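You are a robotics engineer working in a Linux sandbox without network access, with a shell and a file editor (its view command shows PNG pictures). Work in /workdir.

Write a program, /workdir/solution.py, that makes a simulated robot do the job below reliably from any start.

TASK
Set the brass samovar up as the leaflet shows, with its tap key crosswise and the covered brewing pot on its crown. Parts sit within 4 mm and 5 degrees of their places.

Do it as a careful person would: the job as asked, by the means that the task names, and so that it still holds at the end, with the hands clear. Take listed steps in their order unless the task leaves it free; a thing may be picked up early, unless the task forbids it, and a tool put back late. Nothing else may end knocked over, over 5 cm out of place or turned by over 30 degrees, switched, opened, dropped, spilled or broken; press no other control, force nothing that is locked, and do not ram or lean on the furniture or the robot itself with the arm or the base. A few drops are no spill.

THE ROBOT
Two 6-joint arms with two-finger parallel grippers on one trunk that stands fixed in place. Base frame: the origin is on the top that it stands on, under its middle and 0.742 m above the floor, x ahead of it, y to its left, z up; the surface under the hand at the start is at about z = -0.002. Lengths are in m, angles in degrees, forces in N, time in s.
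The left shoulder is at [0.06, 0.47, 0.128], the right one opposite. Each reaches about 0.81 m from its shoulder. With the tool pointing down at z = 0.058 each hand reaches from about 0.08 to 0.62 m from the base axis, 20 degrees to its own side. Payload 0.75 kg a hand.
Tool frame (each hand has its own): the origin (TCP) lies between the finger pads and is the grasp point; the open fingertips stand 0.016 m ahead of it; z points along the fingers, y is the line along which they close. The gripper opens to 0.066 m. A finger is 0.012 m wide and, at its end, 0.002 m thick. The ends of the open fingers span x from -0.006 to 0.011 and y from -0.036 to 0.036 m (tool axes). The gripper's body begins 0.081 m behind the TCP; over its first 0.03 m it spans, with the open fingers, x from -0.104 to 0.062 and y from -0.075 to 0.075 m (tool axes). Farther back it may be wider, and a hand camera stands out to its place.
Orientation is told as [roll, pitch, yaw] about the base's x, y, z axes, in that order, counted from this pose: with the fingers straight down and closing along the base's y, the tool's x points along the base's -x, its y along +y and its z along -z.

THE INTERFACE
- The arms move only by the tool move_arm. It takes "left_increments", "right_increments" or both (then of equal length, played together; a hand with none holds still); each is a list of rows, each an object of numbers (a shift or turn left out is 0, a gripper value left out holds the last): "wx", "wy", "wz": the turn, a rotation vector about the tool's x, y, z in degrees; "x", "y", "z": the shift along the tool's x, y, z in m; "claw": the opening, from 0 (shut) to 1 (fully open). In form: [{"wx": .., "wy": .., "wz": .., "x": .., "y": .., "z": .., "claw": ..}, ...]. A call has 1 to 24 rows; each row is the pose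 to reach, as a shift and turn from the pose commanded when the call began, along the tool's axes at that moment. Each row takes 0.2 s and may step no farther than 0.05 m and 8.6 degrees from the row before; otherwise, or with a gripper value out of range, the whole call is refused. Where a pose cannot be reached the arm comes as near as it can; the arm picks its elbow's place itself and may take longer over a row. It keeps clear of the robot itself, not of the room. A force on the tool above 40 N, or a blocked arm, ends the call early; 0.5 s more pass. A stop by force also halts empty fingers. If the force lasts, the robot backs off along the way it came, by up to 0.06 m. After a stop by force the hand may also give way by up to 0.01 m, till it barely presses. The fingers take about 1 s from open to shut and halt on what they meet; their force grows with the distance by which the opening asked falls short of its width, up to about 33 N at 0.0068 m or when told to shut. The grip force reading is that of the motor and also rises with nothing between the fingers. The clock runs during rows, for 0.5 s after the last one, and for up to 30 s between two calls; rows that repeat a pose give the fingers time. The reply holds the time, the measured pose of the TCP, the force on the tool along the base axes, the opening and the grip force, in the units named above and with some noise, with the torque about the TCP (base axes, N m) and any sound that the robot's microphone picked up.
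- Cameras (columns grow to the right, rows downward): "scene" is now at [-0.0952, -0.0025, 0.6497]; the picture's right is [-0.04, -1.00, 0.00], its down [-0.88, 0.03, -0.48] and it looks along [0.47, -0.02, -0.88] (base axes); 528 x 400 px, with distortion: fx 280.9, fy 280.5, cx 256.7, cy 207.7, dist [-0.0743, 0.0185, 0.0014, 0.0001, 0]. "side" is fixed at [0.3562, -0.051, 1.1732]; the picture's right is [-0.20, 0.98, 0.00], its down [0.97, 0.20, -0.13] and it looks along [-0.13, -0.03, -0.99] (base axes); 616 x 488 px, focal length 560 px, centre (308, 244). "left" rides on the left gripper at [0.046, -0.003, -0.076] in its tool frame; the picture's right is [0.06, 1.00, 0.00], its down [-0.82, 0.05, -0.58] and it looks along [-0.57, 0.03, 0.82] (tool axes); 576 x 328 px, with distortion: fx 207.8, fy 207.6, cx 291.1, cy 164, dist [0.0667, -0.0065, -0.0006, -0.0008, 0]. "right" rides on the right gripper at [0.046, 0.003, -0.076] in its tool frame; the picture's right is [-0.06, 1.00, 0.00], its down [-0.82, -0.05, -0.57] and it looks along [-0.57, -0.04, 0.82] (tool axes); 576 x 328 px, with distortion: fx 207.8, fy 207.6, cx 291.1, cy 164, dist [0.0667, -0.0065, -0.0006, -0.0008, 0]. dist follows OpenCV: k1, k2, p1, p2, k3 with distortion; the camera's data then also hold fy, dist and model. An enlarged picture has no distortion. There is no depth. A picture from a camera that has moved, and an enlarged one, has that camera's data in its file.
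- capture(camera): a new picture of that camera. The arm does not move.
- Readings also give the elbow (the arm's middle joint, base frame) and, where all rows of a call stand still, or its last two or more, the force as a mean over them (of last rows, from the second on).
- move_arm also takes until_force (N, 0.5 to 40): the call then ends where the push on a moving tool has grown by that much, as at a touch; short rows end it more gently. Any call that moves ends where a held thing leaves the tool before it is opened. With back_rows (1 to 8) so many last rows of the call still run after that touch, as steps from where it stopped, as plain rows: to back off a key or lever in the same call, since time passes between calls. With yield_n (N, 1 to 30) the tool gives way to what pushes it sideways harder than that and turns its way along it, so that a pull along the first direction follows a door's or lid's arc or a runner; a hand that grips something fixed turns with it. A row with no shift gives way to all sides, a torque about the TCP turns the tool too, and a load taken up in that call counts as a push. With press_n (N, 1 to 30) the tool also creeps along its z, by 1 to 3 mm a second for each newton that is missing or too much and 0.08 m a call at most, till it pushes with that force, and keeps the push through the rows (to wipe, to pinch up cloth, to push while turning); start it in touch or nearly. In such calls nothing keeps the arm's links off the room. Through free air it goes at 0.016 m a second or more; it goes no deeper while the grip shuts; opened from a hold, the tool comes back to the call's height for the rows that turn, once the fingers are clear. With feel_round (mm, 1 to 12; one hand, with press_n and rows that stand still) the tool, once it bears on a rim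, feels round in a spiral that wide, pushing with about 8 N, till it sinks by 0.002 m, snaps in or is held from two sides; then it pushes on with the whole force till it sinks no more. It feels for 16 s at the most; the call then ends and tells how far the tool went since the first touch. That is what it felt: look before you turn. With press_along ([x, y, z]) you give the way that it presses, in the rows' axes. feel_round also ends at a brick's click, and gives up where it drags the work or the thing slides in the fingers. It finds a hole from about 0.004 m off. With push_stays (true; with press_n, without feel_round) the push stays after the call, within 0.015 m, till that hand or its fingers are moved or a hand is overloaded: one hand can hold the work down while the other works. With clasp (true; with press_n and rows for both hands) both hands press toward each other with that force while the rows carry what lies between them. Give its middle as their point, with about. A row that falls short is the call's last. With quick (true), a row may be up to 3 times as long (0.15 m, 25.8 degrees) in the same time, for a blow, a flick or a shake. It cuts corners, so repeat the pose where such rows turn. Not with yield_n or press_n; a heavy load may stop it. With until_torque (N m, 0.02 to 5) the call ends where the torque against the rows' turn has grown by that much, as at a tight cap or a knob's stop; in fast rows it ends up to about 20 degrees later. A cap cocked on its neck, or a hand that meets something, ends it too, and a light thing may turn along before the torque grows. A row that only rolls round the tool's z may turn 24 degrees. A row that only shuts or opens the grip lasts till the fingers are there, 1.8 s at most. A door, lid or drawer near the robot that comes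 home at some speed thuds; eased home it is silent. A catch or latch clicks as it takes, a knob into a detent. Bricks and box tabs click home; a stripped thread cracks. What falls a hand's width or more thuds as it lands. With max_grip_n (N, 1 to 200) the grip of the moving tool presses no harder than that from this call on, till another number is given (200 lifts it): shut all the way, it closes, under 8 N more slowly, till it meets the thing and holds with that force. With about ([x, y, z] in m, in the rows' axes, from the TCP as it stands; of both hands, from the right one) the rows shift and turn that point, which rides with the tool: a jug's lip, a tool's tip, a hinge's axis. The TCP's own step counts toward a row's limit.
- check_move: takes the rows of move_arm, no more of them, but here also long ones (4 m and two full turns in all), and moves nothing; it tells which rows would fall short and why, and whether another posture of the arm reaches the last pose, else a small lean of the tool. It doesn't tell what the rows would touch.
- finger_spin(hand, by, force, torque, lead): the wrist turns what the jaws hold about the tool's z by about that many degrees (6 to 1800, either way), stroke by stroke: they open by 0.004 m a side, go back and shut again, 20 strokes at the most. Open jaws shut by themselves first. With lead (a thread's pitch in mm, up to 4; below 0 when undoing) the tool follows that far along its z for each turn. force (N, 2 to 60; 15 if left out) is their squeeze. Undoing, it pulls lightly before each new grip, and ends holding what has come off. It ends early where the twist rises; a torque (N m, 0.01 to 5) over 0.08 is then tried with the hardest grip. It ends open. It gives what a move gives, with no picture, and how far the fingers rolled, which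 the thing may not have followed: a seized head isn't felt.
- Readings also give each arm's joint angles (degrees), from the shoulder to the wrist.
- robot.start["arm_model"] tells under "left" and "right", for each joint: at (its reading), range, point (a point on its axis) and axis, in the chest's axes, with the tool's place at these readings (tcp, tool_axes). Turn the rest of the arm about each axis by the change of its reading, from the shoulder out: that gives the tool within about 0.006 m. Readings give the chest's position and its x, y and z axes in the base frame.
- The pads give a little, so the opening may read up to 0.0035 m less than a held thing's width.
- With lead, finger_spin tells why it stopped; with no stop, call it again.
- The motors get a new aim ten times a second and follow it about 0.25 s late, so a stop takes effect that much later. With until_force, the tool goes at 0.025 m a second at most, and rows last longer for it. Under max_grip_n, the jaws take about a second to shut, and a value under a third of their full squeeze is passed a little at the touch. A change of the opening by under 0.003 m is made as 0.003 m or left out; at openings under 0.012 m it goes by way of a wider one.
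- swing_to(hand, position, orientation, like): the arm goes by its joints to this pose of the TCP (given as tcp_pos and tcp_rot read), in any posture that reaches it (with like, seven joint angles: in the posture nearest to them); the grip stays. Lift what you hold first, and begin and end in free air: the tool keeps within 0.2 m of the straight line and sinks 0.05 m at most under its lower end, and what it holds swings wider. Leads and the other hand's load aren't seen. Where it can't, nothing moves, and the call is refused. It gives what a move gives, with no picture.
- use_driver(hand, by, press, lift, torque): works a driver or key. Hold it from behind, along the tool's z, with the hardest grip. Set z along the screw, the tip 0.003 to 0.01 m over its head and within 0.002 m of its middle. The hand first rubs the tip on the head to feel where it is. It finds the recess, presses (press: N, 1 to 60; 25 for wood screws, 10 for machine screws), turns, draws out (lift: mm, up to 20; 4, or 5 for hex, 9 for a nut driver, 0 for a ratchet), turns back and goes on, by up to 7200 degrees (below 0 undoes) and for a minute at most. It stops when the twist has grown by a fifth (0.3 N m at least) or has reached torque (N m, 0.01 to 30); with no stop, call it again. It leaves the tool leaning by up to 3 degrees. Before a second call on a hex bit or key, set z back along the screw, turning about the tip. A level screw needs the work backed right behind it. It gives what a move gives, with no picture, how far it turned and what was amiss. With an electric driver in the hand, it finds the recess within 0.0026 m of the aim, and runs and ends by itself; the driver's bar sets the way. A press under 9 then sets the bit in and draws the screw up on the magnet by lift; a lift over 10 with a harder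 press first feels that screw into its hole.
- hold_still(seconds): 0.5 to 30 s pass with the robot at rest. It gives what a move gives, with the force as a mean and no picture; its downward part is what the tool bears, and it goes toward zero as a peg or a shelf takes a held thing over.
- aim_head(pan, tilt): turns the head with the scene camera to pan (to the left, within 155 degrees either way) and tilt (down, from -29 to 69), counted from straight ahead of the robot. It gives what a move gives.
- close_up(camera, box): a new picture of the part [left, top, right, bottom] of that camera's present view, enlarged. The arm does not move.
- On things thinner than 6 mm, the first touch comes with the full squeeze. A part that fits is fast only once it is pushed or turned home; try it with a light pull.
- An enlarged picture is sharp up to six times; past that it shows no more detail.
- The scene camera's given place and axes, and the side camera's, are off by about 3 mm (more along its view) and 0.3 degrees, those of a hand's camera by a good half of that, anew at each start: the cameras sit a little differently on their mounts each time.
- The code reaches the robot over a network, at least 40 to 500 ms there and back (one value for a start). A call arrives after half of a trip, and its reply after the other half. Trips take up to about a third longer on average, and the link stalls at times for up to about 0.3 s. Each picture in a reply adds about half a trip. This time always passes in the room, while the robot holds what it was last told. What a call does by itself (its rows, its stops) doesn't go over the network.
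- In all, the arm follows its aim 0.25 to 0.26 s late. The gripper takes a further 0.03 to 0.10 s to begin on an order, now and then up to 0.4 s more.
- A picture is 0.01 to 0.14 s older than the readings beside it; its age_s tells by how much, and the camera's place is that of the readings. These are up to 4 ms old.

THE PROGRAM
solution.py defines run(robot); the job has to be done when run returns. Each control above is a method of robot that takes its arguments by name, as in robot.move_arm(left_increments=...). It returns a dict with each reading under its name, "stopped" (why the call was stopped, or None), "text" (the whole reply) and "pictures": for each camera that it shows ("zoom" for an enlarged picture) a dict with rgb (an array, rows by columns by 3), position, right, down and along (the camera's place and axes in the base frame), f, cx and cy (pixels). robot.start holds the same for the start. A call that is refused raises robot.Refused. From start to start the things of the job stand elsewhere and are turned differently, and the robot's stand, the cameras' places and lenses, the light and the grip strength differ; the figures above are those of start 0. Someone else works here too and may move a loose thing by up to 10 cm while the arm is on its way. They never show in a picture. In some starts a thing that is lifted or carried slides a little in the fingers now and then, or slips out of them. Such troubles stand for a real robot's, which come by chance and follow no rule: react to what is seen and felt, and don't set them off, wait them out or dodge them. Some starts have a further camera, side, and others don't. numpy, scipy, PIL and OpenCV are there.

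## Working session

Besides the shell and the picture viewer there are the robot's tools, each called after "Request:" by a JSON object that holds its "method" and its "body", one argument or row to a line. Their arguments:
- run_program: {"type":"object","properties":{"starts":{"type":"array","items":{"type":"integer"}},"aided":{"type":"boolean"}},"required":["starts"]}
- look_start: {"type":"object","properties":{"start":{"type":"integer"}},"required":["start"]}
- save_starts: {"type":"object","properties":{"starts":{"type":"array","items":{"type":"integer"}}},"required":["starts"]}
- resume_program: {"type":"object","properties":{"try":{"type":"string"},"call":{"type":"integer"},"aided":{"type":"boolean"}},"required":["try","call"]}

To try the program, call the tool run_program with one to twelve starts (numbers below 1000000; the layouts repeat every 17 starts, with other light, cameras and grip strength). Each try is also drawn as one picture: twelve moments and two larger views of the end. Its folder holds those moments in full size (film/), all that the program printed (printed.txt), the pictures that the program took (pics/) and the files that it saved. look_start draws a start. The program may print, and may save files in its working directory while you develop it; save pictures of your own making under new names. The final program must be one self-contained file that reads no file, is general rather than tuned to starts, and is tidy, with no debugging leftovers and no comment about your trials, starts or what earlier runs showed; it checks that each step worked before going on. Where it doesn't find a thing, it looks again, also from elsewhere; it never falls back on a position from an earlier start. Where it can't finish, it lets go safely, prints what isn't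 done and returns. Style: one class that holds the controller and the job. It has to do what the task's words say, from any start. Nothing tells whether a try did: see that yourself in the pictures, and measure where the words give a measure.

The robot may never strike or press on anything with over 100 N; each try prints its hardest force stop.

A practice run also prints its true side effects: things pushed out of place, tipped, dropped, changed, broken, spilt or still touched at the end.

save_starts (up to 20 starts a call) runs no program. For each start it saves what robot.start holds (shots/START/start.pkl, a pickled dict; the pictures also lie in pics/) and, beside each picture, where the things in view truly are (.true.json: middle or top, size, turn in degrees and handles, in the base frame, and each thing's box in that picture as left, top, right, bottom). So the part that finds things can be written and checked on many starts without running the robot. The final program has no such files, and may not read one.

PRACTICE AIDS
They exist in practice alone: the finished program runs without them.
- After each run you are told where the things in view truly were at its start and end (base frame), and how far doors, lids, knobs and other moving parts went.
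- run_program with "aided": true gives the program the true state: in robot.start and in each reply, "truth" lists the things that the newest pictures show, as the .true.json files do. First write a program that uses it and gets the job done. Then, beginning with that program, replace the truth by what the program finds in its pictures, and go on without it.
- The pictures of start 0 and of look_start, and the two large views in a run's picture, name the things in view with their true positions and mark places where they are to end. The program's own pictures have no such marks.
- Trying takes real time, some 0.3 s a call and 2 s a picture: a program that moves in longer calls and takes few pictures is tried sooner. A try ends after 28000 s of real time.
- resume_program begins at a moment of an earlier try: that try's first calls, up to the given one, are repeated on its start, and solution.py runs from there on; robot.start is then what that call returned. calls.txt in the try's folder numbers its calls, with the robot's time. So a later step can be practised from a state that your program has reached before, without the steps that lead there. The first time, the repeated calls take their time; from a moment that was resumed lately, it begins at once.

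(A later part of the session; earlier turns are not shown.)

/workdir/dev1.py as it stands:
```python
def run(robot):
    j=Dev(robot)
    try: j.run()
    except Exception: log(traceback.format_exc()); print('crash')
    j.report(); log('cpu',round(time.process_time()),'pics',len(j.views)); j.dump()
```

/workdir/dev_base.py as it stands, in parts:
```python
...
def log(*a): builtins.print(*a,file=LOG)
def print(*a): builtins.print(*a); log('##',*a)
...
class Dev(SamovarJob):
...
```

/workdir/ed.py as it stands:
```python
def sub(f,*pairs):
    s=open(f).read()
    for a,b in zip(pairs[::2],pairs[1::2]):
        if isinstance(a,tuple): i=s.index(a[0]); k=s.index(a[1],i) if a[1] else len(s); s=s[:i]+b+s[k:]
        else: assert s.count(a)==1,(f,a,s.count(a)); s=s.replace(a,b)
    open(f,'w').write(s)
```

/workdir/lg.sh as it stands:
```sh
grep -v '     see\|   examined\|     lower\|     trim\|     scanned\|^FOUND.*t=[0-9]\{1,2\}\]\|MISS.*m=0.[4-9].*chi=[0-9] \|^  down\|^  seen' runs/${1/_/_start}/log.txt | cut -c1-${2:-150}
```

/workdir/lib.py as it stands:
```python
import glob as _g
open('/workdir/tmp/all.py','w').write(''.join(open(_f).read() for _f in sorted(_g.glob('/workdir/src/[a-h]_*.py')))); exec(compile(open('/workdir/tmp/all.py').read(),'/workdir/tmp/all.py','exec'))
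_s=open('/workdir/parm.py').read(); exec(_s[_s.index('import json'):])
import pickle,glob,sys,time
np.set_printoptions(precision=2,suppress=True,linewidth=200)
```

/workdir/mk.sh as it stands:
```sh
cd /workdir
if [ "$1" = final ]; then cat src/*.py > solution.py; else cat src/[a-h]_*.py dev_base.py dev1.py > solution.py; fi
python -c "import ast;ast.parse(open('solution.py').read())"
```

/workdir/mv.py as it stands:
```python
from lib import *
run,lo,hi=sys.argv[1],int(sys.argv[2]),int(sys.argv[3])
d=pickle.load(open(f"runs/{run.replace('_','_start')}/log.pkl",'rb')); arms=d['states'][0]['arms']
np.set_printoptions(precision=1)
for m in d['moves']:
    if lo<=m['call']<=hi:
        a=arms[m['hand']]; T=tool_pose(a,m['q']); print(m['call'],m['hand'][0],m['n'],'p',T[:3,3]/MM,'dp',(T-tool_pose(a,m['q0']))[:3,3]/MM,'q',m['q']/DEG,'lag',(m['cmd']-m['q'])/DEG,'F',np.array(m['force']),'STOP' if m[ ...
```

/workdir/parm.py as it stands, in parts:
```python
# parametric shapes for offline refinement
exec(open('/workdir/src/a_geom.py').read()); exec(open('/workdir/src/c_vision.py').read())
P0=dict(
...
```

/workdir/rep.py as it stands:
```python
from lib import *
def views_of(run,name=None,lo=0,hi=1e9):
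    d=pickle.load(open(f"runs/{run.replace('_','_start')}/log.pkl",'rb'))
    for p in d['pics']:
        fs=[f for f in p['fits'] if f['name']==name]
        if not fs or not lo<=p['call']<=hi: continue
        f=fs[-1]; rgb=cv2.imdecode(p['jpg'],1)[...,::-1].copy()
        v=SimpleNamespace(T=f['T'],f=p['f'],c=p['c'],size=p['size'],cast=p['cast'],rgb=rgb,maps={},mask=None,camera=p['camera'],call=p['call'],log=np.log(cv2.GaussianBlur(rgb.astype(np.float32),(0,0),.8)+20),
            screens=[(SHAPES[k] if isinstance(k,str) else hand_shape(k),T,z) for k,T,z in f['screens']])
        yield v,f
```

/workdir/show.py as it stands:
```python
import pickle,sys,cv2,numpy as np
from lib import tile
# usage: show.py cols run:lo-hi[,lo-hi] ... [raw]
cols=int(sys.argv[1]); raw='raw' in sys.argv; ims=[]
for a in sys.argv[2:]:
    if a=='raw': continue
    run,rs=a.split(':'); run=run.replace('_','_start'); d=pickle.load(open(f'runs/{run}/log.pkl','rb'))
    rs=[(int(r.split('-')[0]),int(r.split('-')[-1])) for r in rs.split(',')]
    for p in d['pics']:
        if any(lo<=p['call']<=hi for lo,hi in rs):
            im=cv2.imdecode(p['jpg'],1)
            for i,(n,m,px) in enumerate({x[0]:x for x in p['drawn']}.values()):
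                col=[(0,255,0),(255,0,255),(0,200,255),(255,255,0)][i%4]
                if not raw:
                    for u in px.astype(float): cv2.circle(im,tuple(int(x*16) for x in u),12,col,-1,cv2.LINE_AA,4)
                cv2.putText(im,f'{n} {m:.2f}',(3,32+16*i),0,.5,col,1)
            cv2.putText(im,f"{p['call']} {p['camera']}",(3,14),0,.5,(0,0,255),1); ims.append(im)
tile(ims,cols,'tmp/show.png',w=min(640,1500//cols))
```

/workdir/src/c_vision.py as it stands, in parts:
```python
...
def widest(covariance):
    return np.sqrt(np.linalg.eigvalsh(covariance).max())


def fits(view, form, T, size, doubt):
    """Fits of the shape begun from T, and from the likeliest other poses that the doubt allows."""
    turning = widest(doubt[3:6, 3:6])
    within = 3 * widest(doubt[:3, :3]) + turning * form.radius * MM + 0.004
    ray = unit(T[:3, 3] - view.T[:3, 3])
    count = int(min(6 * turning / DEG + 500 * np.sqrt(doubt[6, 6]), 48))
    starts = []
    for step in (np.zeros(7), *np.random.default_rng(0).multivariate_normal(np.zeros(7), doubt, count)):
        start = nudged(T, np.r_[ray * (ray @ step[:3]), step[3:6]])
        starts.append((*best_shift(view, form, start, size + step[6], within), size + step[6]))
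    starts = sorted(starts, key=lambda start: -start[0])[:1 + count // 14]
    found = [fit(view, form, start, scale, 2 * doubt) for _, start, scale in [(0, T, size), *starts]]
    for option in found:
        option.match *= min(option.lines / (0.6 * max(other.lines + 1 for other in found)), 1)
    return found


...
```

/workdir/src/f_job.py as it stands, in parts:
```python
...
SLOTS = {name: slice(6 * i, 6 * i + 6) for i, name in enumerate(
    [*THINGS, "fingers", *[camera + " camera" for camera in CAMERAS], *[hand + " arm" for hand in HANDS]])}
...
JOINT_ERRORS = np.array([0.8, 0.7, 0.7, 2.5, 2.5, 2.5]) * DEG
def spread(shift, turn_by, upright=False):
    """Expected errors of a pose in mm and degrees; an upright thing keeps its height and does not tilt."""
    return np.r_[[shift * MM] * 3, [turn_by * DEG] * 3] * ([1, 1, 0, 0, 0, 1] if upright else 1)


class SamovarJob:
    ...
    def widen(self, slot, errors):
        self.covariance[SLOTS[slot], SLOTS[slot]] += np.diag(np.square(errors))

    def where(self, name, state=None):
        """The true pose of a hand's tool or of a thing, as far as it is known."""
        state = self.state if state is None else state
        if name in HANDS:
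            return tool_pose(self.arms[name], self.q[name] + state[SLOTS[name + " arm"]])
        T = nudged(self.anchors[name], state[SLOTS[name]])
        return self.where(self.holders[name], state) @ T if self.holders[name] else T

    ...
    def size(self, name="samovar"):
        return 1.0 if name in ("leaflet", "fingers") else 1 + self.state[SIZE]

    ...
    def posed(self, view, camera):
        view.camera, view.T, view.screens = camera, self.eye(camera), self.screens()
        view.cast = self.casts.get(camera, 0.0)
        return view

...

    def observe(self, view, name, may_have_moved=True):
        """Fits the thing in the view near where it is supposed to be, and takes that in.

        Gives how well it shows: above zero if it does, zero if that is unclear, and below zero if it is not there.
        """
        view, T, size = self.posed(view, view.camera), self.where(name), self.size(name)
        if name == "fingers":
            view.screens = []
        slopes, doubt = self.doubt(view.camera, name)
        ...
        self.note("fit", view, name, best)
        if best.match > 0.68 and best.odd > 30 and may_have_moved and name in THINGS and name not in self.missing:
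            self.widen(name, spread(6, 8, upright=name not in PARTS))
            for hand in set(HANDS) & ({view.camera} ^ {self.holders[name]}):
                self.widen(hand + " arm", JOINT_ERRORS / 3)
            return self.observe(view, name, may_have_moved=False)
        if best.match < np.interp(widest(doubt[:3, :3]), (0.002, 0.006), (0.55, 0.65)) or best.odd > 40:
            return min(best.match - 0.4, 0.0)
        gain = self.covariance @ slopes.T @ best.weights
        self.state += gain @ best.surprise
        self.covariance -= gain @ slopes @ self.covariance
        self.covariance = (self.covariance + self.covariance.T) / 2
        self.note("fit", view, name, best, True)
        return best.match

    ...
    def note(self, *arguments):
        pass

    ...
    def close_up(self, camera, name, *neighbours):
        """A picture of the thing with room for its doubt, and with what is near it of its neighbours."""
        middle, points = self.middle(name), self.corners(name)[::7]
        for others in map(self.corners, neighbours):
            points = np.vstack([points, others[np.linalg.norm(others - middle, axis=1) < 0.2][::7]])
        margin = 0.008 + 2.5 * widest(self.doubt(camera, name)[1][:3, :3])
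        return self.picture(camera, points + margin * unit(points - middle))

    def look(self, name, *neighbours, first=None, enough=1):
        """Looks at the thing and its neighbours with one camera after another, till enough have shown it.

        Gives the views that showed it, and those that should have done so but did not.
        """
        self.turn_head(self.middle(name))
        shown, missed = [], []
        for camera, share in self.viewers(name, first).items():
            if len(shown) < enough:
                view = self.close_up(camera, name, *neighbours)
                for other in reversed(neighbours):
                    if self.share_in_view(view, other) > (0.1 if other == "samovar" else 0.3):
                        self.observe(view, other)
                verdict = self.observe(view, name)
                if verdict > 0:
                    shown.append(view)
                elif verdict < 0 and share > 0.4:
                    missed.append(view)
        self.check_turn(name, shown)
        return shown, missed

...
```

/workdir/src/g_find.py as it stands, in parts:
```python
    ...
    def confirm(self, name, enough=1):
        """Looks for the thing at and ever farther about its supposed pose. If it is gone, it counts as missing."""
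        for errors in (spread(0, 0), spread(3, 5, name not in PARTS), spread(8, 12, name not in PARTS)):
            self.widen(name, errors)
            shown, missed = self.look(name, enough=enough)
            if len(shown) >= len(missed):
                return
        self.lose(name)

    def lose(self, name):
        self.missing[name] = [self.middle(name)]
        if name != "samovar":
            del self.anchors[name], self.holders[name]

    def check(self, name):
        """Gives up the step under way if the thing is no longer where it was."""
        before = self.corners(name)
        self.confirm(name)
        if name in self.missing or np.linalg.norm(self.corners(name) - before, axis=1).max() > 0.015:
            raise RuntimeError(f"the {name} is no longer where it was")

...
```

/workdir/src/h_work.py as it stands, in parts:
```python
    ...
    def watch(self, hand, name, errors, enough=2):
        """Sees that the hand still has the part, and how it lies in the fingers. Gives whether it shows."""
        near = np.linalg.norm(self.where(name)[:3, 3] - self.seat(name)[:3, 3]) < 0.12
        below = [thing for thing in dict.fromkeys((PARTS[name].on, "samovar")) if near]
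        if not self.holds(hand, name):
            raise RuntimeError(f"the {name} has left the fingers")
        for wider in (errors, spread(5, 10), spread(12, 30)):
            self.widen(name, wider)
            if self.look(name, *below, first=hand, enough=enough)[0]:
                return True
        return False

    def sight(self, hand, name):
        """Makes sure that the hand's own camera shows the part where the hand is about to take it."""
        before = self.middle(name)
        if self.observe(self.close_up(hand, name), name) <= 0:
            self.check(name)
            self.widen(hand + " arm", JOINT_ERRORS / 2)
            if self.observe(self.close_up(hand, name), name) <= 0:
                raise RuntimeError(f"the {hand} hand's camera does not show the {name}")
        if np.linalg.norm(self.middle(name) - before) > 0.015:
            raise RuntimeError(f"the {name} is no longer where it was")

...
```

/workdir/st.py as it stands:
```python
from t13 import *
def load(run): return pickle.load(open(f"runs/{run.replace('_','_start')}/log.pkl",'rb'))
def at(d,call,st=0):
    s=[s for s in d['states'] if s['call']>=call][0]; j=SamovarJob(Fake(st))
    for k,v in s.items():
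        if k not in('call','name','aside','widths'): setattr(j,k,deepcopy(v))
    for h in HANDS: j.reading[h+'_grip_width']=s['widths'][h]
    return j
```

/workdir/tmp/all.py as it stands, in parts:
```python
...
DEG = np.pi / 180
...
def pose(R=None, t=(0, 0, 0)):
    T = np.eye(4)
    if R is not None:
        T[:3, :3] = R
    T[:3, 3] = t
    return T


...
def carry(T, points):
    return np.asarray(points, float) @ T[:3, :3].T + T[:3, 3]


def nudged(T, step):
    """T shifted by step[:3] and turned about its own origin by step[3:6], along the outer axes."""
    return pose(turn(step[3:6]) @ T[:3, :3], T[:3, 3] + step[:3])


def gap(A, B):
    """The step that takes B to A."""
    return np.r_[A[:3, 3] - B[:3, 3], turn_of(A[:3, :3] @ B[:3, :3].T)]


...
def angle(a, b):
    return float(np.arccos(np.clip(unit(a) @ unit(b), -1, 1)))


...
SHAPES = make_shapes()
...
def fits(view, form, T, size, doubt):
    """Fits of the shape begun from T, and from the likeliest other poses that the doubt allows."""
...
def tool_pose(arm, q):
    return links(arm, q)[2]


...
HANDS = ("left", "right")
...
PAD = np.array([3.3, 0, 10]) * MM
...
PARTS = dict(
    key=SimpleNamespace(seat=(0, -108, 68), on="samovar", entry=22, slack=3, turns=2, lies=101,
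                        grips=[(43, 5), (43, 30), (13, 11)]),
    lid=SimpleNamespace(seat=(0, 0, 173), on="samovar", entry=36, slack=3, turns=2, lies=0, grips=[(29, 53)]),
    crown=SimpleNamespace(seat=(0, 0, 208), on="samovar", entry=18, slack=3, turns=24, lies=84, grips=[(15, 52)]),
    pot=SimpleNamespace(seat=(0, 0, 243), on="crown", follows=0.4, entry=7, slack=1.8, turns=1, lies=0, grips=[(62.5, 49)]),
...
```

```bash
cd /workdir && sh lg.sh 017_11 | sed -n '/PLAN crown/,/PLAN pot/p' | head -40; echo; sh lg.sh 017_4 | grep 'PLAN\|released\|TURNED\|BLOCK'; echo; sh lg.sh 017_12 | tail -16; grep -h '^final' runs/017*/log.txt | awk '{printf "%s %s %s | ", $2,$3,$4} NR%5==0 {print ""}'
```

```text
PLAN crown [172 t=332] cost=8.9 right heading=0 tilt=50 spot=None turn=135
  gripped crown [187 t=374] width=57.0 force=32.9 off=[-0.6 -0.3 -1.1 -0.2 -0.1  0. ]
    MISS crown   side   [191 t=377] m=0.46 n=196 chi=39 d=[-6.6 -1.9  0.5  2.2  2.4  4.8 -0.1] err=[10.6  1.2  4.9] yaw=67 tilt=14/40
    MISS crown   right  [197 t=390] m=0.48 n=115 chi=12 d=[ 4.  -2.1 -6.5 -1.3 -0.1 -5.3  0.1] err=[11.2 -0.8  2.6] yaw=63 tilt=0/27
    MISS crown   side   [199 t=390] m=0.44 n=229 chi=17 d=[-3.5 -1.8 -1.8  0.1 -1.6 -0.7 -0.4] err=[7.  2.4 2. ] yaw=63 tilt=8/27
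    MISS crown   left   [200 t=390] m=0.12 n=246 chi=1 d=[-1.1 -1.2 -0.3 -1.   3.3  6.9  0.6] err=[6.9 2.4 2.3] yaw=63 tilt=8/27
    MISS samovar right  [203 t=398] m=0.34 n=90 chi=13 d=[-3.4  7.1 -3.7  0.6  0.8 -0.4 -0. ] err=[-0.   0.9  0.3] yaw=0 tilt=0/0
    MISS crown   right  [203 t=398] m=0.28 n=111 chi=1 d=[-0.9  0.8 -0.5 -0.4 -0.6 -0.4  0.1] err=[8.1 1.9 4.5] yaw=60 tilt=0/25
    MISS crown   side   [205 t=398] m=0.42 n=333 chi=25 d=[-4.6 -2.6 -1.7 -0.5 -0.1  1.5  0.1] err=[7.7 2.7 3.6] yaw=59 tilt=1/25
    MISS crown   left   [206 t=398] m=0.20 n=215 chi=21 d=[-4.   3.3 -8.2 -0.8  0.7  5.8  0. ] err=[7.7 2.7 3.5] yaw=59 tilt=1/25
    MISS samovar right  [209 t=405] m=0.47 n=86 chi=19 d=[ 3.3 -2.8 -2.   0.3  0.4 -0.7 -0.1] err=[-0.1  0.9  0.3] yaw=0 tilt=0/0
    MISS crown   right  [209 t=405] m=0.29 n=109 chi=2 d=[-0.6 -0.4  0.3 -0.7 -1.8 -0.3  0.1] err=[7.1 2.6 2.2] yaw=60 tilt=1/26
    MISS crown   side   [211 t=405] m=0.40 n=345 chi=24 d=[-5.1 -0.8  1.3  0.8  0.2 -2.3  0.9] err=[7.3 2.6 0.6] yaw=60 tilt=1/26
    MISS crown   left   [212 t=405] m=0.18 n=213 chi=13 d=[-2.6  1.5 -4.6  0.2 -0.8  0.4 -0.7] err=[7.4 2.6 0.6] yaw=60 tilt=1/26
BLOCKED [215 t=418]
  entry crown [216 t=419] [-1.5  0.  26.  -1.1 -0.1  1.1] size=1.065
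    MISS samovar right  [219 t=421] m=0.22 n=89 chi=7 d=[-4.5  2.1 -3.6 -0.   0.7  0.3  0.2] err=[-0.   0.8  0.2] yaw=0 tilt=0/0
    MISS crown   side   [221 t=421] m=0.36 n=345 chi=7 d=[-0.5  0.3 -3.2  1.8  2.4  9.  -0.1] err=[6.5 0.8 1.5] yaw=59 tilt=4/23
    MISS crown   left   [222 t=421] m=0.20 n=229 chi=186 d=[-12.7   0.1  -6.8  -2.   -1.   -0.8   0.5] err=[6.5 0.8 1.4] yaw=59 tilt=4/23
## Setback: the crown does not go down to its seat.
PLAN crown [234 t=430] cost=3.6 right heading=0 tilt=70 spot=None turn=105
    MISS crown   right  [237 t=443] m=0.45 n=129 chi=31 d=[ 4.9  3.3 -8.2  9.1  9.1 -7.1  0.9] err=[ 7.5 -0.6 -0.2] yaw=59 tilt=0/22
    MISS crown   scene  [238 t=443] m=0.57 n=353 chi=11 d=[-2.7 -4.3  3.5 -4.9 -0.5 -8.1  0.5] err=[ 7.5 -0.6 -0.2] yaw=59 tilt=0/22
    MISS crown   side   [239 t=443] m=0.43 n=239 chi=46 d=[ -6.5   6.  -10.    9.6   5.7  -3.7  -1.2] err=[ 7.5 -0.6 -0.2] yaw=59 tilt=0/22
    MISS crown   left   [240 t=443] m=0.82 n=190 chi=76 d=[-11.5  -2.2   2.9   7.3  17.   -2.5   0.9] err=[ 7.5 -0.6 -0.2] yaw=59 tilt=0/22
## Setback: the crown has turned in the fingers.
PLAN crown [251 t=450] cost=3.7 right heading=0 tilt=90 spot=None turn=90
  entry crown [265 t=481] [-0.4 -0.4 21.9 -0.5 -0.2 -0.6] size=1.065
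  released crown [274 t=493] [-1.   0.4  0.5  0.1  0.2 -0.7] size=1.065
PLAN pot [290 t=509] cost=4.1 right heading=135 tilt=30 spot=None turn=0

PLAN key [59 t=7] cost=13.5 right heading=0 tilt=50 spot=None turn=90
  released key [106 t=213] [ 0.6  0.1  0.2  0.  -0.3 -0.3] size=0.971
PLAN key [119 t=225] cost=6.1 right heading=0 tilt=10 spot=None turn=0
  released key [161 t=288] [-3.   2.   0.9  2.   2.6 -0.1] size=0.971
PLAN key [174 t=300] cost=5.5 right heading=90 tilt=20 spot=None turn=0
  released key [213 t=355] [ 0.3  0.5  0.3 -0.  -0.1 -0.5] size=0.971
PLAN lid [227 t=365] cost=5.7 left heading=30 tilt=60 spot=None turn=0
  released lid [273 t=430] [ 0.4 -0.3 -0.2 -0.2  0.2  1.7] size=0.972
PLAN crown [287 t=442] cost=5.2 right heading=120 tilt=-30 spot=None turn=105
  released crown [335 t=518] [ 0.3 -0.   0.4  0.1  0.4  0.3] size=0.972
PLAN pot [350 t=528] cost=3.9 right heading=75 tilt=60 spot=None turn=0
  released pot [399 t=607] [ 1.4 -0.7  0.6 -0.1 -0.1 -0.1] size=0.972
PLAN cover [415 t=618] cost=7.0 right heading=30 tilt=-30 spot=None turn=285
  released cover [456 t=682] [ 0.2 -0.1 -0.1  0.2 -0.2  0.3] size=0.972

  released crown [206 t=337] [ 0.7 -0.2  0.2 -0.7 -0.  -0.5] size=0.996
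PLAN pot [221 t=346] cost=4.7 right heading=135 tilt=60 spot=None turn=0
  gripped pot [228 t=364] width=48.9 force=33.2 off=[-1.2  0.3  0.1 -0.2  0.2  0.1]
  entry pot [246 t=385] [ 0.5  0.2 12.4  0.  -0.1 -0. ] size=0.997
  released pot [255 t=396] [ 0.4  0.7  0.6  0.3 -0.2 -0.6] size=0.997
PLAN cover [271 t=407] cost=8.7 left heading=75 tilt=-40 spot=None turn=165
  gripped cover [284 t=436] width=13.5 force=33.3 off=[ 1.3 -0.6  2.7 -0.2  0.1 -0. ]
  entry cover [305 t=466] [-0.1  0.5 12.2 -0.2 -0.   0.1] size=0.997
  released cover [314 t=477] [-0.5  1.2  0.3  0.5 -0.1  0. ] size=0.997
## The samovar is set up.
final key 0.9mm 0.6deg [-0.8 -0.3  0.1 -0.2  0.5 -0.3]
final lid 0.4mm 0.9deg [  0.4   0.1  -0.   -0.2  -0.2 179.1]
final crown 0.7mm 0.1deg [-0.1  0.6  0.2 -0.  -0.1 44.5]
final pot 1.1mm 1.1deg [-1.   0.2  0.3  0.  -0.3 -1. ]
final cover 2.5mm 0.0deg [ -2.5  -0.1   0.4  -0.    0.  165. ]
cpu 206 pics 208
key 0.7mm 0.3deg | lid 1.2mm 0.4deg | crown 0.4mm 0.2deg | pot 0.8mm 0.5deg | cover 0.8mm 0.2deg | 
key 0.3mm 0.6deg | lid 1.5mm 0.2deg | crown 0.8mm 0.8deg | pot 1.0mm 0.3deg | cover 1.6mm 0.1deg | 
key 0.9mm 0.6deg | lid 0.4mm 0.9deg | crown 0.7mm 0.1deg | pot 1.1mm 1.1deg | cover 2.5mm 0.0deg | 
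key 1.4mm 1.2deg | lid 1.1mm 0.5deg | crown 0.8mm 0.9deg | pot 1.9mm 0.2deg | cover 1.6mm 0.0deg | 
key 0.7mm 0.4deg | lid 0.9mm 1.7deg | crown 0.6mm 0.3deg | pot 0.7mm 0.4deg | cover 0.8mm 0.1deg | 
key 0.7mm 0.6deg | lid 1.3mm 0.1deg | crown 0.4mm 0.7deg | pot 0.6mm 0.2deg | cover 0.8mm 0.1deg | 
```

```bash
cd /workdir && grep 'crown' runs/017_start11/log.txt | awk -F'[][]' '{split($2,a," "); if (a[1]>=176 && a[1]<=206) print}' | cut -c1-150; python show.py 4 017_11:177-200
```

```text
     see crown   scene  [176 t=352] m=0.93 n=366 chi=1 d=[  0.2   0.2   1.6  -0.2   0.3 -12.6  -0.3] err=[ 2.1 -1.2  0.9] yaw=64 tilt=0/0
     see crown   right  [178 t=357] m=0.87 n=287 chi=21 d=[ 4.2  5.4 -1.8 -1.   0.2 10.6 -0.1] err=[1.9 0.4 1.3] yaw=64 tilt=0/0
     see crown   right  [181 t=361] m=0.91 n=243 chi=6 d=[ 1.5  1.  -0.9 -0.5  0.4  3.9  0. ] err=[1.9 0.7 1.2] yaw=65 tilt=0/0
  gripped crown [187 t=374] width=57.0 force=32.9 off=[-0.6 -0.3 -1.1 -0.2 -0.1  0. ]
    MISS crown   right  [189 t=377] m=0.40 n=126 chi=9 d=[-5.5 -0.9  1.  -2.4  6.9 -1.9 -0.3] err=[1.9 1.2 6.2] yaw=68 tilt=1/40
     see crown   scene  [190 t=377] m=0.62 n=363 chi=18 d=[ 3.7 -2.5 -1.  -5.5 13.1  2.   0.2] err=[10.6  1.2  4.9] yaw=67 tilt=14/40
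    MISS crown   side   [191 t=377] m=0.46 n=196 chi=39 d=[-6.6 -1.9  0.5  2.2  2.4  4.8 -0.1] err=[10.6  1.2  4.9] yaw=67 tilt=14/40
    MISS crown   right  [197 t=390] m=0.48 n=115 chi=12 d=[ 4.  -2.1 -6.5 -1.3 -0.1 -5.3  0.1] err=[11.2 -0.8  2.6] yaw=63 tilt=0/27
     see crown   scene  [198 t=390] m=0.66 n=385 chi=11 d=[-4.3  0.2  0.9 -7.9 -0.  -0.   0.2] err=[7.  2.4 2. ] yaw=63 tilt=8/27
    MISS crown   side   [199 t=390] m=0.44 n=229 chi=17 d=[-3.5 -1.8 -1.8  0.1 -1.6 -0.7 -0.4] err=[7.  2.4 2. ] yaw=63 tilt=8/27
    MISS crown   left   [200 t=390] m=0.12 n=246 chi=1 d=[-1.1 -1.2 -0.3 -1.   3.3  6.9  0.6] err=[6.9 2.4 2.3] yaw=63 tilt=8/27
    MISS crown   right  [203 t=398] m=0.28 n=111 chi=1 d=[-0.9  0.8 -0.5 -0.4 -0.6 -0.4  0.1] err=[8.1 1.9 4.5] yaw=60 tilt=0/25
     see crown   scene  [204 t=398] m=0.65 n=352 chi=2 d=[ 0.1  0.6 -2.1 -0.7 -1.3  6.1  0. ] err=[7.7 2.7 3.6] yaw=59 tilt=1/25
    MISS crown   side   [205 t=398] m=0.42 n=333 chi=25 d=[-4.6 -2.6 -1.7 -0.5 -0.1  1.5  0.1] err=[7.7 2.7 3.6] yaw=59 tilt=1/25
    MISS crown   left   [206 t=398] m=0.20 n=215 chi=21 d=[-4.   3.3 -8.2 -0.8  0.7  5.8  0. ] err=[7.7 2.7 3.5] yaw=59 tilt=1/25
```

View /workdir/tmp/show.png

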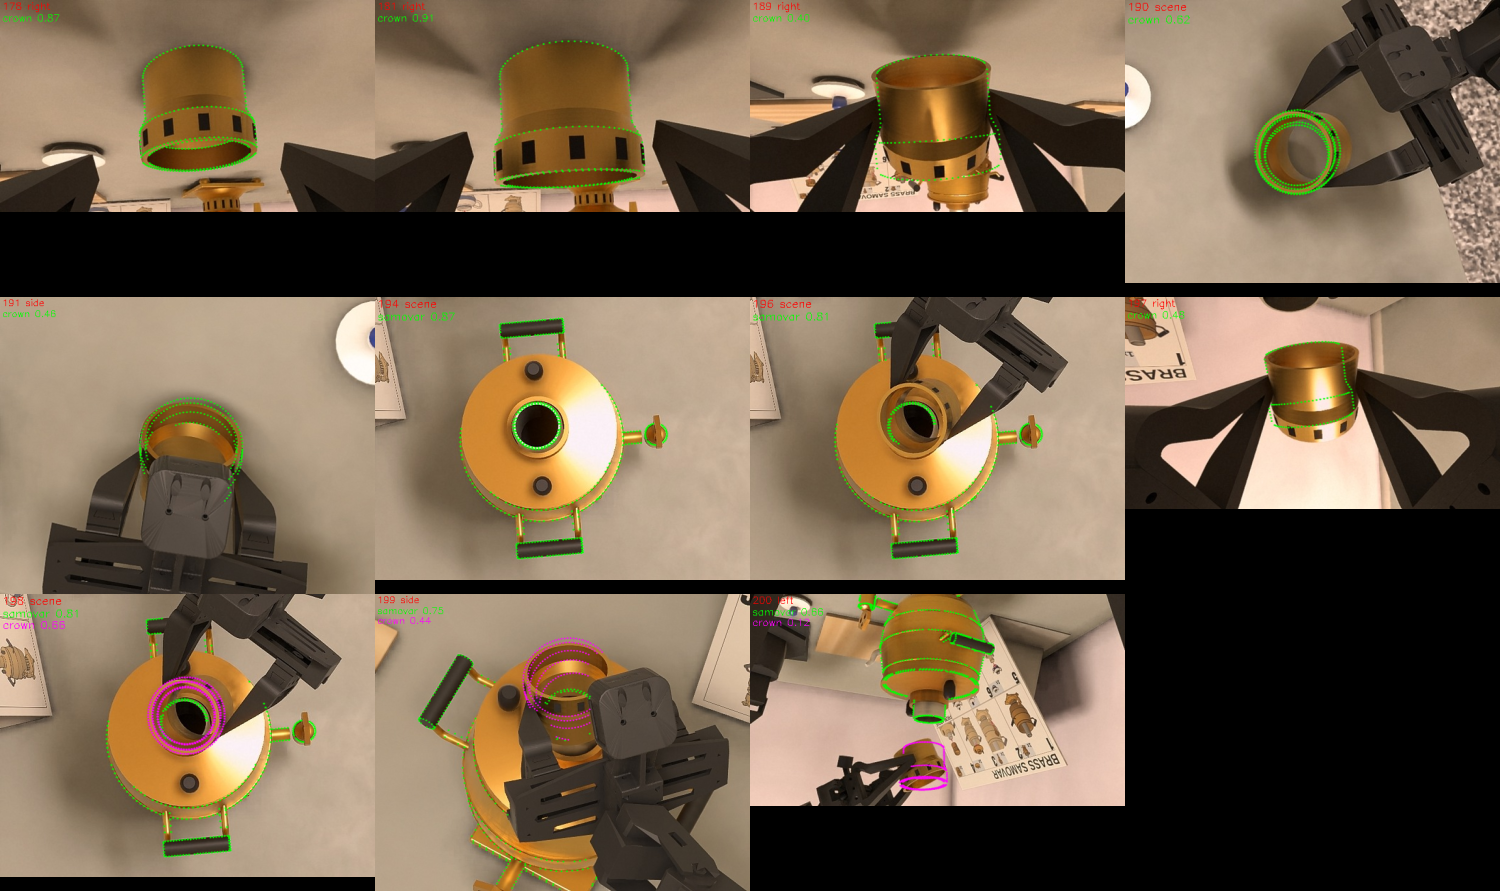

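```bash
cd /workdir && cat > t28.py <<'E'
import re,glob,sys
name=sys.argv[1]; rows=[]
for f in sorted(glob.glob('runs/0[1-9][0-9]*/log.txt')):
    L=open(f).read().split('\n'); size=re.findall(r'size=([\d.]+)','\n'.join(L))
    for i,l in enumerate(L):
        if l.startswith('PLAN '+name): p=re.search(r'heading=(\S+) tilt=(\S+)',l)
        if 'gripped '+name in l:
            w=float(re.search(r'width=(\S+)',l)[1]); nx=[x for x in L[i+1:i+6] if name in x and 'd=' in x]; pv=[x for x in L[i-12:i] if name in x and 'tilt=' in x]
            if nx:
                d=[float(x) for x in re.search(r'd=\[(.*?)\]',nx[0])[1].split()]; t=re.search(r'tilt=\d+/(\d+)',nx[0]); t0=re.search(r'tilt=\d+/(\d+)',pv[-1]) if pv else None
                rows.append((int(p[2]),f"{f[5:8]}_{f[14:-8]} h{p[1]} w={w/float(size[-1]):.1f} s={size[-1]} turn={sum(x*x for x in d[3:5])**.5:.0f} true {t0 and t0[1]}->{t and t[1]}"))
for r in sorted(rows): print(*r)
E
python t28.py crown
```

```text
-40 010_9 h120 w=52.5 s=0.936 turn=4 true 0->4
-40 011_0 h345 w=53.4 s=1.055 turn=0 true 10->10
-40 011_10 h345 w=53.6 s=1.010 turn=1 true 0->0
-40 011_17 h0 w=56.7 s=1.053 turn=1 true 10->10
-40 017_10 h105 w=53.7 s=1.007 turn=0 true 0->0
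-30 010_16 h165 w=53.5 s=0.938 turn=1 true 0->0
-30 010_2 h45 w=53.9 s=1.013 turn=1 true 0->0
-30 011_4 h225 w=53.4 s=0.973 turn=1 true 0->0
-30 017_4 h120 w=55.3 s=0.972 turn=1 true 0->0
-30 017_9 h15 w=53.4 s=0.933 turn=1 true 0->0
-20 015_8 h210 w=54.7 s=0.950 turn=1 true 0->0
-10 014_3 h255 w=53.9 s=0.968 turn=1 true 0->1
30 017_2 h30 w=55.3 s=1.012 turn=0 true 0->0
40 014_7 h315 w=54.7 s=0.947 turn=1 true 0->1
40 015_6 h15 w=54.3 s=0.987 turn=1 true 12->12
40 016_13 h165 w=54.2 s=0.942 turn=1 true 0->0
40 016_5 h165 w=53.3 s=0.929 turn=0 true 0->0
50 011_1 h345 w=54.5 s=0.945 turn=1 true 15->16
50 014_1 h90 w=54.2 s=0.943 turn=0 true 15->15
50 015_7 h345 w=54.6 s=0.948 turn=2 true 0->2
50 016_17 h180 w=55.1 s=1.055 turn=1 true 10->10
50 017_11 h0 w=53.6 s=1.064 turn=7 true 0->40
60 017_12 h135 w=54.5 s=0.997 turn=0 true 12->13
```

```bash
cd /workdir && cat > t29.py <<'E'
from rep import *
d=pickle.load(open('runs/017_start11/log.pkl','rb')); arm=d['states'][0]['arms']['right']
for v,f in views_of('017_11','crown',189,222):
    q=[p for p in d['pics'] if p['call']==v.call][0]['q']['right']; H=tool_pose(arm,q); T=f['prior']; w=H[:3,1]*25*DEG
    step=np.r_[np.cross(w,T[:3,3]-carry(H,PAD)),w,0]; doubt=np.diag(np.r_[spread(4,5),.005]**2)+np.outer(step,step)
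    t0=time.time(); o=fits(v,SHAPES['crown'],T,f['size'],doubt)
    print(v.call,v.camera,f"{f['match']:.2f}",[f'{x.match:.2f}/{angle(x.T[:3,2],Z)/DEG:.0f}' for x in o],f'{time.time()-t0:.1f}s')
E
OMP_NUM_THREADS=1 python t29.py
```

```text
189 right 0.40 ['0.31/8', '0.64/40', '0.47/37', '0.44/35', '0.48/37'] 0.6s
190 scene 0.62 ['0.38/2', '0.86/39', '0.87/40', '0.87/40', '0.88/39'] 0.6s
191 side 0.46 ['0.39/10', '0.80/39', '0.81/39', '0.82/39', '0.81/39'] 0.6s
197 right 0.48 ['0.29/1', '0.74/27', '0.36/2', '0.32/2', '0.35/16'] 0.6s
198 scene 0.66 ['0.48/10', '0.84/26', '0.61/8', '0.67/10', '0.65/3'] 0.7s
199 side 0.44 ['0.31/6', '0.63/27', '0.36/29', '0.36/23', '0.37/31'] 0.6s
200 left 0.12 ['0.43/20', '0.90/26', '0.90/27', '0.31/73', '0.36/32'] 0.8s
203 right 0.28 ['0.26/3', '0.35/7', '0.34/7', '0.42/20', '0.37/14'] 0.6s
204 scene 0.65 ['0.66/4', '0.66/16', '0.64/4', '0.63/13', '0.62/2'] 0.7s
205 side 0.42 ['0.34/4', '0.47/25', '0.44/9', '0.42/2', '0.41/14'] 0.6s
206 left 0.20 ['0.15/4', '0.91/26', '0.30/58', '0.34/21', '0.37/27'] 0.7s
209 right 0.29 ['0.27/6', '0.27/24', '0.32/8', '0.36/23', '0.38/19'] 0.6s
210 scene 0.60 ['0.60/3', '0.67/8', '0.58/11', '0.58/10', '0.88/25'] 0.7s
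211 side 0.40 ['0.34/2', '0.53/21', '0.50/9', '0.44/14', '0.42/9'] 0.7s
212 left 0.18 ['0.11/4', '0.31/11', '0.89/26', '0.85/25', '0.89/26'] 0.8s
219 right 0.44 ['0.27/10', '0.39/7', '0.34/7', '0.78/23', '0.40/7'] 0.6s
220 scene 0.69 ['0.64/3', '0.64/12', '0.68/9', '0.70/13', '0.66/13'] 0.7s
221 side 0.36 ['0.36/2', '0.61/20', '0.50/7', '0.41/9', '0.42/8'] 0.6s
222 left 0.20 ['0.36/15', '0.91/23', '0.85/22', '0.38/18', '0.29/18'] 0.7s
```

```bash
cd /workdir && cat > e1.py <<'E'
from ed import sub
sub('src/c_vision.py',
'''    starts = []
    for step in (np.zeros(7), *np.random.default_rng(0).multivariate_normal(np.zeros(7), doubt, count)):
        start = nudged(T, np.r_[ray * (ray @ step[:3]), step[3:6]])
''','''    loosest = doubt[:, 3:6] @ np.linalg.eigh(doubt[3:6, 3:6])[1][:, -1] / turning
    steps = np.random.default_rng(0).multivariate_normal(np.zeros(7), doubt, count)
    steps[:, :3] = np.outer(steps[:, :3] @ ray, ray)
    starts = []
    for step in (np.zeros(7), *steps, *np.outer(np.linspace(-2.5, 2.5, count // 2), loosest)):
        start = nudged(T, step)
''','[:1 + count // 14]','[:1 + count // 12]')
sub('src/f_job.py',
('    def observe(','        gain = self.cov'),
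'''    def best_fit(self, view, name):
        """The fit of the thing in the view that suits both the picture and the estimate best."""
        T, size = self.where(name), self.size(name)
        slopes, doubt = self.doubt(view.camera, name)
        options = fits(view, SHAPES[name], T, size, doubt)
        for found in options:
            noise = np.linalg.inv(found.information + np.diag(np.r_[spread(50, 60), 0.5] ** -2))
            found.surprise = np.r_[gap(found.T, T), found.size - size] + noise @ found.pull
            found.slopes, found.weights = slopes, np.linalg.inv(doubt + noise)
            found.odd = found.surprise @ found.weights @ found.surprise
            found.sound = found.odd < 30 and found.match > np.interp(widest(doubt[:3, :3]), (0.002, 0.006), (0.55, 0.65))
        return max(options, key=lambda found: found.match - 0.002 * min(found.odd, 50))

    def loosen(self, name, camera):
        """Allows for the thing having been knocked or having pivoted in the fingers, and for an arm having given way."""
        holder = self.holders[name]
        self.widen(name, spread(4, 5) if holder in HANDS else spread(8, 12, upright=name not in PARTS))
        if holder in HANDS:
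            pivot = np.r_[np.cross(Y, self.anchors[name][:3, 3] - PAD), Y] * 25 * DEG
            self.covariance[SLOTS[name], SLOTS[name]] += np.outer(pivot, pivot)
        for hand in set(HANDS) & ({camera} ^ {holder}):
            self.widen(hand + " arm", JOINT_ERRORS / 4)

    def observe(self, view, name, widely=False):
        """Fits the thing in the view where it is supposed to be, or else farther about, and takes that in.

        Gives how well it shows: above zero if it does, zero if that is unclear, and below zero if it is not there.
        """
        view = self.posed(view, view.camera)
        if name == "fingers":
            view.screens = []
        best = self.best_fit(view, name)
        if widely and not (best.sound and best.match > 0.78):
            covariance = self.covariance.copy()
            self.loosen(name, view.camera)
            moved = self.best_fit(view, name)
            if moved.sound and moved.match > max(0.68, best.match + 0.1 if best.odd < 30 else 0):
                self.note("MOVED", name, view.camera, best.match, moved.match, moved.surprise[:6] / spread(1, 1))
                best = moved
            else:
                self.covariance = covariance
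        self.note("fit", view, name, best)
        if not best.sound:
            return min(best.match - 0.4, 0.0)
''',
'gain = self.covariance @ slopes.T','gain = self.covariance @ best.slopes.T','gain @ slopes @','gain @ best.slopes @',
'verdict = self.observe(view, name)','verdict = self.observe(view, name, widely=share > 0.3)',
'margin = 0.008 + 2.5','margin = 0.012 + 2.5')
sub('src/g_find.py',
('''        """Looks for the thing at and ever''','    def lose'),
'''        """Looks for the thing about its supposed pose. If it is gone, it counts as missing."""
        shown, missed = self.look(name, enough=enough)
        if len(missed) > len(shown):
            self.lose(name)

''')
sub('src/h_work.py',
'''        for wider in (errors, spread(5, 10), spread(12, 30)):
            self.widen(name, wider)
            if self.look(name, *below, first=hand, enough=enough)[0]:
''','''        for wider in (errors, spread(10, 25)):
            self.widen(name, wider)
            shown, missed = self.look(name, *below, first=hand, enough=enough)
            if len(shown) >= max(len(missed), 1):
''',
'''        if self.observe(self.close_up(hand, name), name) <= 0:
            self.check(name)
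            self.widen(hand + " arm", JOINT_ERRORS / 2)
            if self.observe(self.close_up(hand, name), name) <= 0:
''','''        if self.observe(self.close_up(hand, name), name, widely=True) <= 0:
            self.check(name)
            self.widen(hand + " arm", JOINT_ERRORS / 2)
            if self.observe(self.close_up(hand, name), name, widely=True) <= 0:
''')
E
python e1.py; sh mk.sh; OMP_NUM_THREADS=1 python t29.py | head -9
```

```text
189 right 0.40 ['0.30/8', '0.64/40', '0.47/37', '0.44/35', '0.48/37', '0.71/40'] 0.8s
190 scene 0.62 ['0.38/2', '0.86/39', '0.86/40', '0.87/40', '0.87/40', '0.87/40'] 0.8s
191 side 0.46 ['0.39/10', '0.80/39', '0.81/39', '0.82/39', '0.81/39', '0.83/40'] 0.7s
197 right 0.48 ['0.29/1', '0.74/27', '0.36/2', '0.32/2', '0.39/3', '0.35/16'] 0.7s
198 scene 0.66 ['0.48/10', '0.84/26', '0.83/26', '0.61/8', '0.67/10', '0.65/3'] 0.8s
199 side 0.44 ['0.31/6', '0.53/28', '0.63/27', '0.36/29', '0.36/23', '0.33/69'] 0.7s
200 left 0.12 ['0.43/20', '0.90/26', '0.27/62', '0.90/27', '0.31/73', '0.90/27'] 0.9s
203 right 0.28 ['0.26/3', '0.35/7', '0.34/7', '0.42/20', '0.20/11', '0.37/14'] 0.7s
204 scene 0.65 ['0.66/4', '0.66/16', '0.65/15', '0.64/4', '0.63/13', '0.62/2'] 0.9s
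```

```bash
cd /workdir && python - <<'E'
import pickle,glob
o=[]
for st in sorted(int(p.split('/')[1]) for p in glob.glob('shots/*/start.pkl')):
    s=pickle.load(open(f'shots/{st}/start.pkl','rb')); o.append(f"{st}:{'S' if 'side' in s['pictures'] else '-'}{'H' if 'head pan, tilt' in s else 'F'}")
print(' '.join(o))
E
```

```text
0:SH 1:SH 2:SF 3:SF 4:SF 5:SF 6:SH 7:SF 8:SH 9:SF 10:SH 11:SF 12:SF 13:SF 14:SH 15:SF 16:SF 17:SF 18:SH 19:SF 20:SF 21:SF 22:SH 23:SH 24:SF 25:SF 26:SF 27:SH 28:SF 29:SF 30:SF 31:SF 32:SF 33:SF 40:SH 57:SF 74:SF
```

```bash
cd /workdir && cat > mk.sh <<'E'
cd /workdir
if [ "$1" = final ]; then cat src/*.py > solution.py; else cat src/[a-h]_*.py dev_base.py dev1.py $@ > solution.py; fi
python -c "import ast;ast.parse(open('solution.py').read())"
E
cat > noside.py <<'E'
_run=run
def run(robot):
    robot.start['pictures'].pop('side',None); _run(robot)
_ti=Dev.take_in
def _take(s,reply):
    (reply.get('pictures') or {}).pop('side',None); return _ti(s,reply)
Dev.take_in=_take
E
sh mk.sh noside.py
```

```text
(no output)
```

Request:
{"method": "run_program", "body": {
  "starts": [14,15,16,18,20,28],
  "aided": true
}}

```text
start 14: the program ran to its end; ended at 930 s after 551 calls; force stops 0; side effects: none; picture: runs/018_start14/film.png
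truly, at the start (base frame, m): brass charcoal samovar middle [0.331, 0.032, 0.108], turned -99.0 degrees; brass tap key middle [0.214, 0.33, 0.026], turned 66.0 degrees; samovar ring lid middle [0.471, 0.29, 0.025], turned 179.0 degrees; samovar crown middle [0.309, -0.42, 0.027], turned 38.0 degrees; small brewing pot middle [0.396, -0.256, 0.039], turned 176.0 degrees; brewing pot cover middle [0.318, -0.141, 0.012], turned 96.0 degrees; samovar lid board middle [0.401, 0.3, 0.014], turned -101.0 degrees; teapot board middle [0.341, -0.325, 0.002], turned -79.0 degrees; samovar leaflet middle [0.59, -0.332, 0.131], turned -92.0 degrees
truly, at the end (base frame, m): brass charcoal samovar middle [0.331, 0.032, 0.108], turned -99.0 degrees; brass tap key middle [0.248, 0.046, 0.092], turned -98.0 degrees; samovar ring lid middle [0.353, 0.028, 0.184], turned 81.0 degrees; samovar crown middle [0.352, 0.029, 0.22], turned -164.0 degrees; small brewing pot middle [0.351, 0.03, 0.266], turned -99.0 degrees; brewing pot cover middle [0.351, 0.031, 0.305], turned 72.0 degrees; teapot board middle [0.341, -0.325, 0.002], turned -79.0 degrees; samovar lid board middle [0.401, 0.3, 0.014], turned -101.0 degrees; samovar leaflet middle [0.59, -0.332, 0.131], turned -92.0 degrees
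The samovar is set up.

start 15: the program ran to its end; ended at 747 s after 461 calls; force stops 0; side effects: none; picture: runs/018_start15/film.png
truly, at the start (base frame, m): brass charcoal samovar middle [0.282, 0.123, 0.103], turned -104.0 degrees; brass tap key middle [0.353, 0.483, 0.03], turned -36.0 degrees; samovar ring lid middle [0.356, 0.34, 0.02], turned -12.0 degrees; samovar crown middle [0.191, -0.172, 0.022], turned -62.0 degrees; small brewing pot middle [0.384, -0.205, 0.034], turned -174.0 degrees; brewing pot cover middle [0.374, -0.078, 0.017], turned 116.0 degrees; teapot board middle [0.314, -0.17, -0.002], turned -72.0 degrees; samovar lid board middle [0.319, 0.422, 0.01], turned -103.0 degrees; samovar leaflet middle [0.571, -0.177, 0.127], turned -89.0 degrees
truly, at the end (base frame, m): brass charcoal samovar middle [0.282, 0.123, 0.103], turned -104.0 degrees; brass tap key middle [0.201, 0.142, 0.087], turned 76.0 degrees; samovar ring lid middle [0.303, 0.117, 0.178], turned 76.0 degrees; samovar crown middle [0.303, 0.117, 0.214], turned -76.0 degrees; small brewing pot middle [0.303, 0.116, 0.259], turned -105.0 degrees; brewing pot cover middle [0.304, 0.116, 0.299], turned -177.0 degrees; samovar lid board middle [0.319, 0.421, 0.01], turned -103.0 degrees; teapot board middle [0.314, -0.17, -0.002], turned -72.0 degrees
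Setback: the left arm was stopped (stopped in row 7 (left hand): the held thing left the tool; the commanded pose is now the measured one).
Setback: the left arm was stopped (stopped in row 5 (left hand): the held thing left the tool; the commanded pose is now the measured one).
Setback: the left arm was stopped (stopped in row 1 (left hand): the held thing left the tool; the commanded pose is now the measured one).
The samovar is set up.

start 16: the program ran to its end; ended at 1194 s after 679 calls; force stops 0; side effects: none; picture: runs/018_start16/film.png
truly, at the start (base frame, m): brass charcoal samovar middle [0.334, 0.009, 0.099], turned -114.0 degrees; brass tap key middle [0.25, 0.251, 0.021], turned -109.0 degrees; samovar ring lid middle [0.472, 0.23, 0.019], turned -107.0 degrees; samovar crown middle [0.193, -0.162, 0.022], turned 3.0 degrees; small brewing pot middle [0.329, -0.263, 0.033], turned 163.0 degrees; brewing pot cover middle [0.163, 0.016, 0.008], turned 70.0 degrees; samovar lid board middle [0.422, 0.284, 0.009], turned -92.0 degrees; teapot board middle [0.257, -0.269, -0.002], turned -108.0 degrees; samovar leaflet middle [0.542, -0.276, 0.126], turned -95.0 degrees
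truly, at the end (base frame, m): brass charcoal samovar middle [0.334, 0.008, 0.099], turned -114.0 degrees; brass tap key middle [0.261, 0.041, 0.084], turned 66.0 degrees; samovar ring lid middle [0.352, 0.0, 0.173], turned -114.0 degrees; samovar crown middle [0.352, 0.0, 0.208], turned 114.0 degrees; small brewing pot middle [0.35, -0.001, 0.252], turned -114.0 degrees; brewing pot cover middle [0.35, 0.0, 0.29], turned 158.0 degrees; teapot board middle [0.257, -0.269, -0.002], turned -108.0 degrees; samovar lid board middle [0.422, 0.284, 0.009], turned -92.0 degrees; samovar leaflet middle [0.542, -0.276, 0.126], turned -95.0 degrees
Setback: the cover is no longer where it was.
The samovar is set up.

start 18: the program ran to its end; ended at 637 s after 295 calls; force stops 0; side effects: none; picture: runs/018_start18/film.png
truly, at the start (base frame, m): brass charcoal samovar middle [0.311, 0.08, 0.101], turned -91.0 degrees; brass tap key middle [0.167, 0.134, 0.021], turned 147.0 degrees; samovar ring lid middle [0.346, 0.284, 0.02], turned -164.0 degrees; samovar crown middle [0.393, -0.107, 0.02], turned 112.0 degrees; small brewing pot middle [0.411, -0.292, 0.034], turned -9.0 degrees; brewing pot cover middle [0.246, -0.327, 0.014], turned 97.0 degrees; teapot board middle [0.335, -0.219, -0.002], turned -87.0 degrees; samovar leaflet middle [0.598, -0.165, 0.126], turned -87.0 degrees; samovar lid board middle [0.298, 0.358, 0.009], turned -72.0 degrees
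truly, at the end (base frame, m): brass charcoal samovar middle [0.311, 0.08, 0.101], turned -91.0 degrees; brass tap key middle [0.23, 0.081, 0.086], turned 90.0 degrees; samovar ring lid middle [0.331, 0.079, 0.175], turned -91.0 degrees; samovar crown middle [0.332, 0.079, 0.211], turned 44.0 degrees; small brewing pot middle [0.332, 0.077, 0.255], turned -91.0 degrees; brewing pot cover middle [0.332, 0.077, 0.294], turned -137.0 degrees; samovar lid board middle [0.298, 0.358, 0.009], turned -73.0 degrees; teapot board middle [0.335, -0.219, -0.002], turned -87.0 degrees
The samovar is set up.

start 20: the program ran to its end; ended at 805 s after 471 calls; force stops 0; side effects: none; picture: runs/018_start20/film.png
truly, at the start (base frame, m): brass charcoal samovar middle [0.328, 0.148, 0.102], turned -86.0 degrees; brass tap key middle [0.157, 0.255, 0.02], turned 50.0 degrees; samovar ring lid middle [0.403, 0.523, 0.017], turned 119.0 degrees; samovar crown middle [0.183, 0.049, 0.012], turned 144.0 degrees; small brewing pot middle [0.377, -0.083, 0.033], turned -128.0 degrees; brewing pot cover middle [0.308, -0.301, 0.007], turned -96.0 degrees; samovar lid board middle [0.318, 0.46, 0.008], turned -102.0 degrees
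truly, at the end (base frame, m): brass charcoal samovar middle [0.328, 0.148, 0.102], turned -86.0 degrees; brass tap key middle [0.245, 0.142, 0.086], turned -87.0 degrees; samovar ring lid middle [0.348, 0.148, 0.178], turned -86.0 degrees; samovar crown middle [0.348, 0.149, 0.214], turned -62.0 degrees; small brewing pot middle [0.348, 0.147, 0.26], turned -86.0 degrees; brewing pot cover middle [0.348, 0.148, 0.3], turned 176.0 degrees; samovar lid board middle [0.318, 0.46, 0.008], turned -102.0 degrees
The samovar is set up.

start 28: the program ran to its end; ended at 985 s after 613 calls; force stops 0; side effects: none; picture: runs/018_start28/film.png
truly, at the start (base frame, m): brass charcoal samovar middle [0.346, -0.102, 0.115], turned -106.0 degrees; brass tap key middle [0.246, 0.135, 0.025], turned 81.0 degrees; samovar ring lid middle [0.532, 0.11, 0.021], turned 166.0 degrees; samovar crown middle [0.029, -0.173, 0.017], turned -61.0 degrees; small brewing pot middle [0.367, -0.382, 0.039], turned 172.0 degrees; brewing pot cover middle [0.139, -0.278, 0.01], turned 99.0 degrees; teapot board middle [0.309, -0.41, -0.001], turned -94.0 degrees; samovar lid board middle [0.406, 0.192, 0.012], turned -105.0 degrees; samovar leaflet middle [0.569, -0.42, 0.127], turned -97.0 degrees
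truly, at the end (base frame, m): brass charcoal samovar middle [0.402, -0.1, 0.115], turned -104.0 degrees; brass tap key middle [0.313, -0.078, 0.098], turned 76.0 degrees; samovar ring lid middle [0.424, -0.106, 0.199], turned 76.0 degrees; samovar crown middle [0.425, -0.106, 0.239], turned 145.0 degrees; small brewing pot middle [0.424, -0.107, 0.289], turned -104.0 degrees; brewing pot cover middle [0.424, -0.105, 0.333], turned -136.0 degrees; teapot board middle [0.309, -0.41, -0.001], turned -94.0 degrees; samovar leaflet middle [0.569, -0.42, 0.127], turned -97.0 degrees
Setback: the left arm was stopped (stopped in row 6 (left hand): the held thing left the tool; the commanded pose is now the measured one).
Setback: the right arm was stopped (stopped in row 5 (right hand): the held thing left the tool; the commanded pose is now the measured one).
The samovar is set up.
```

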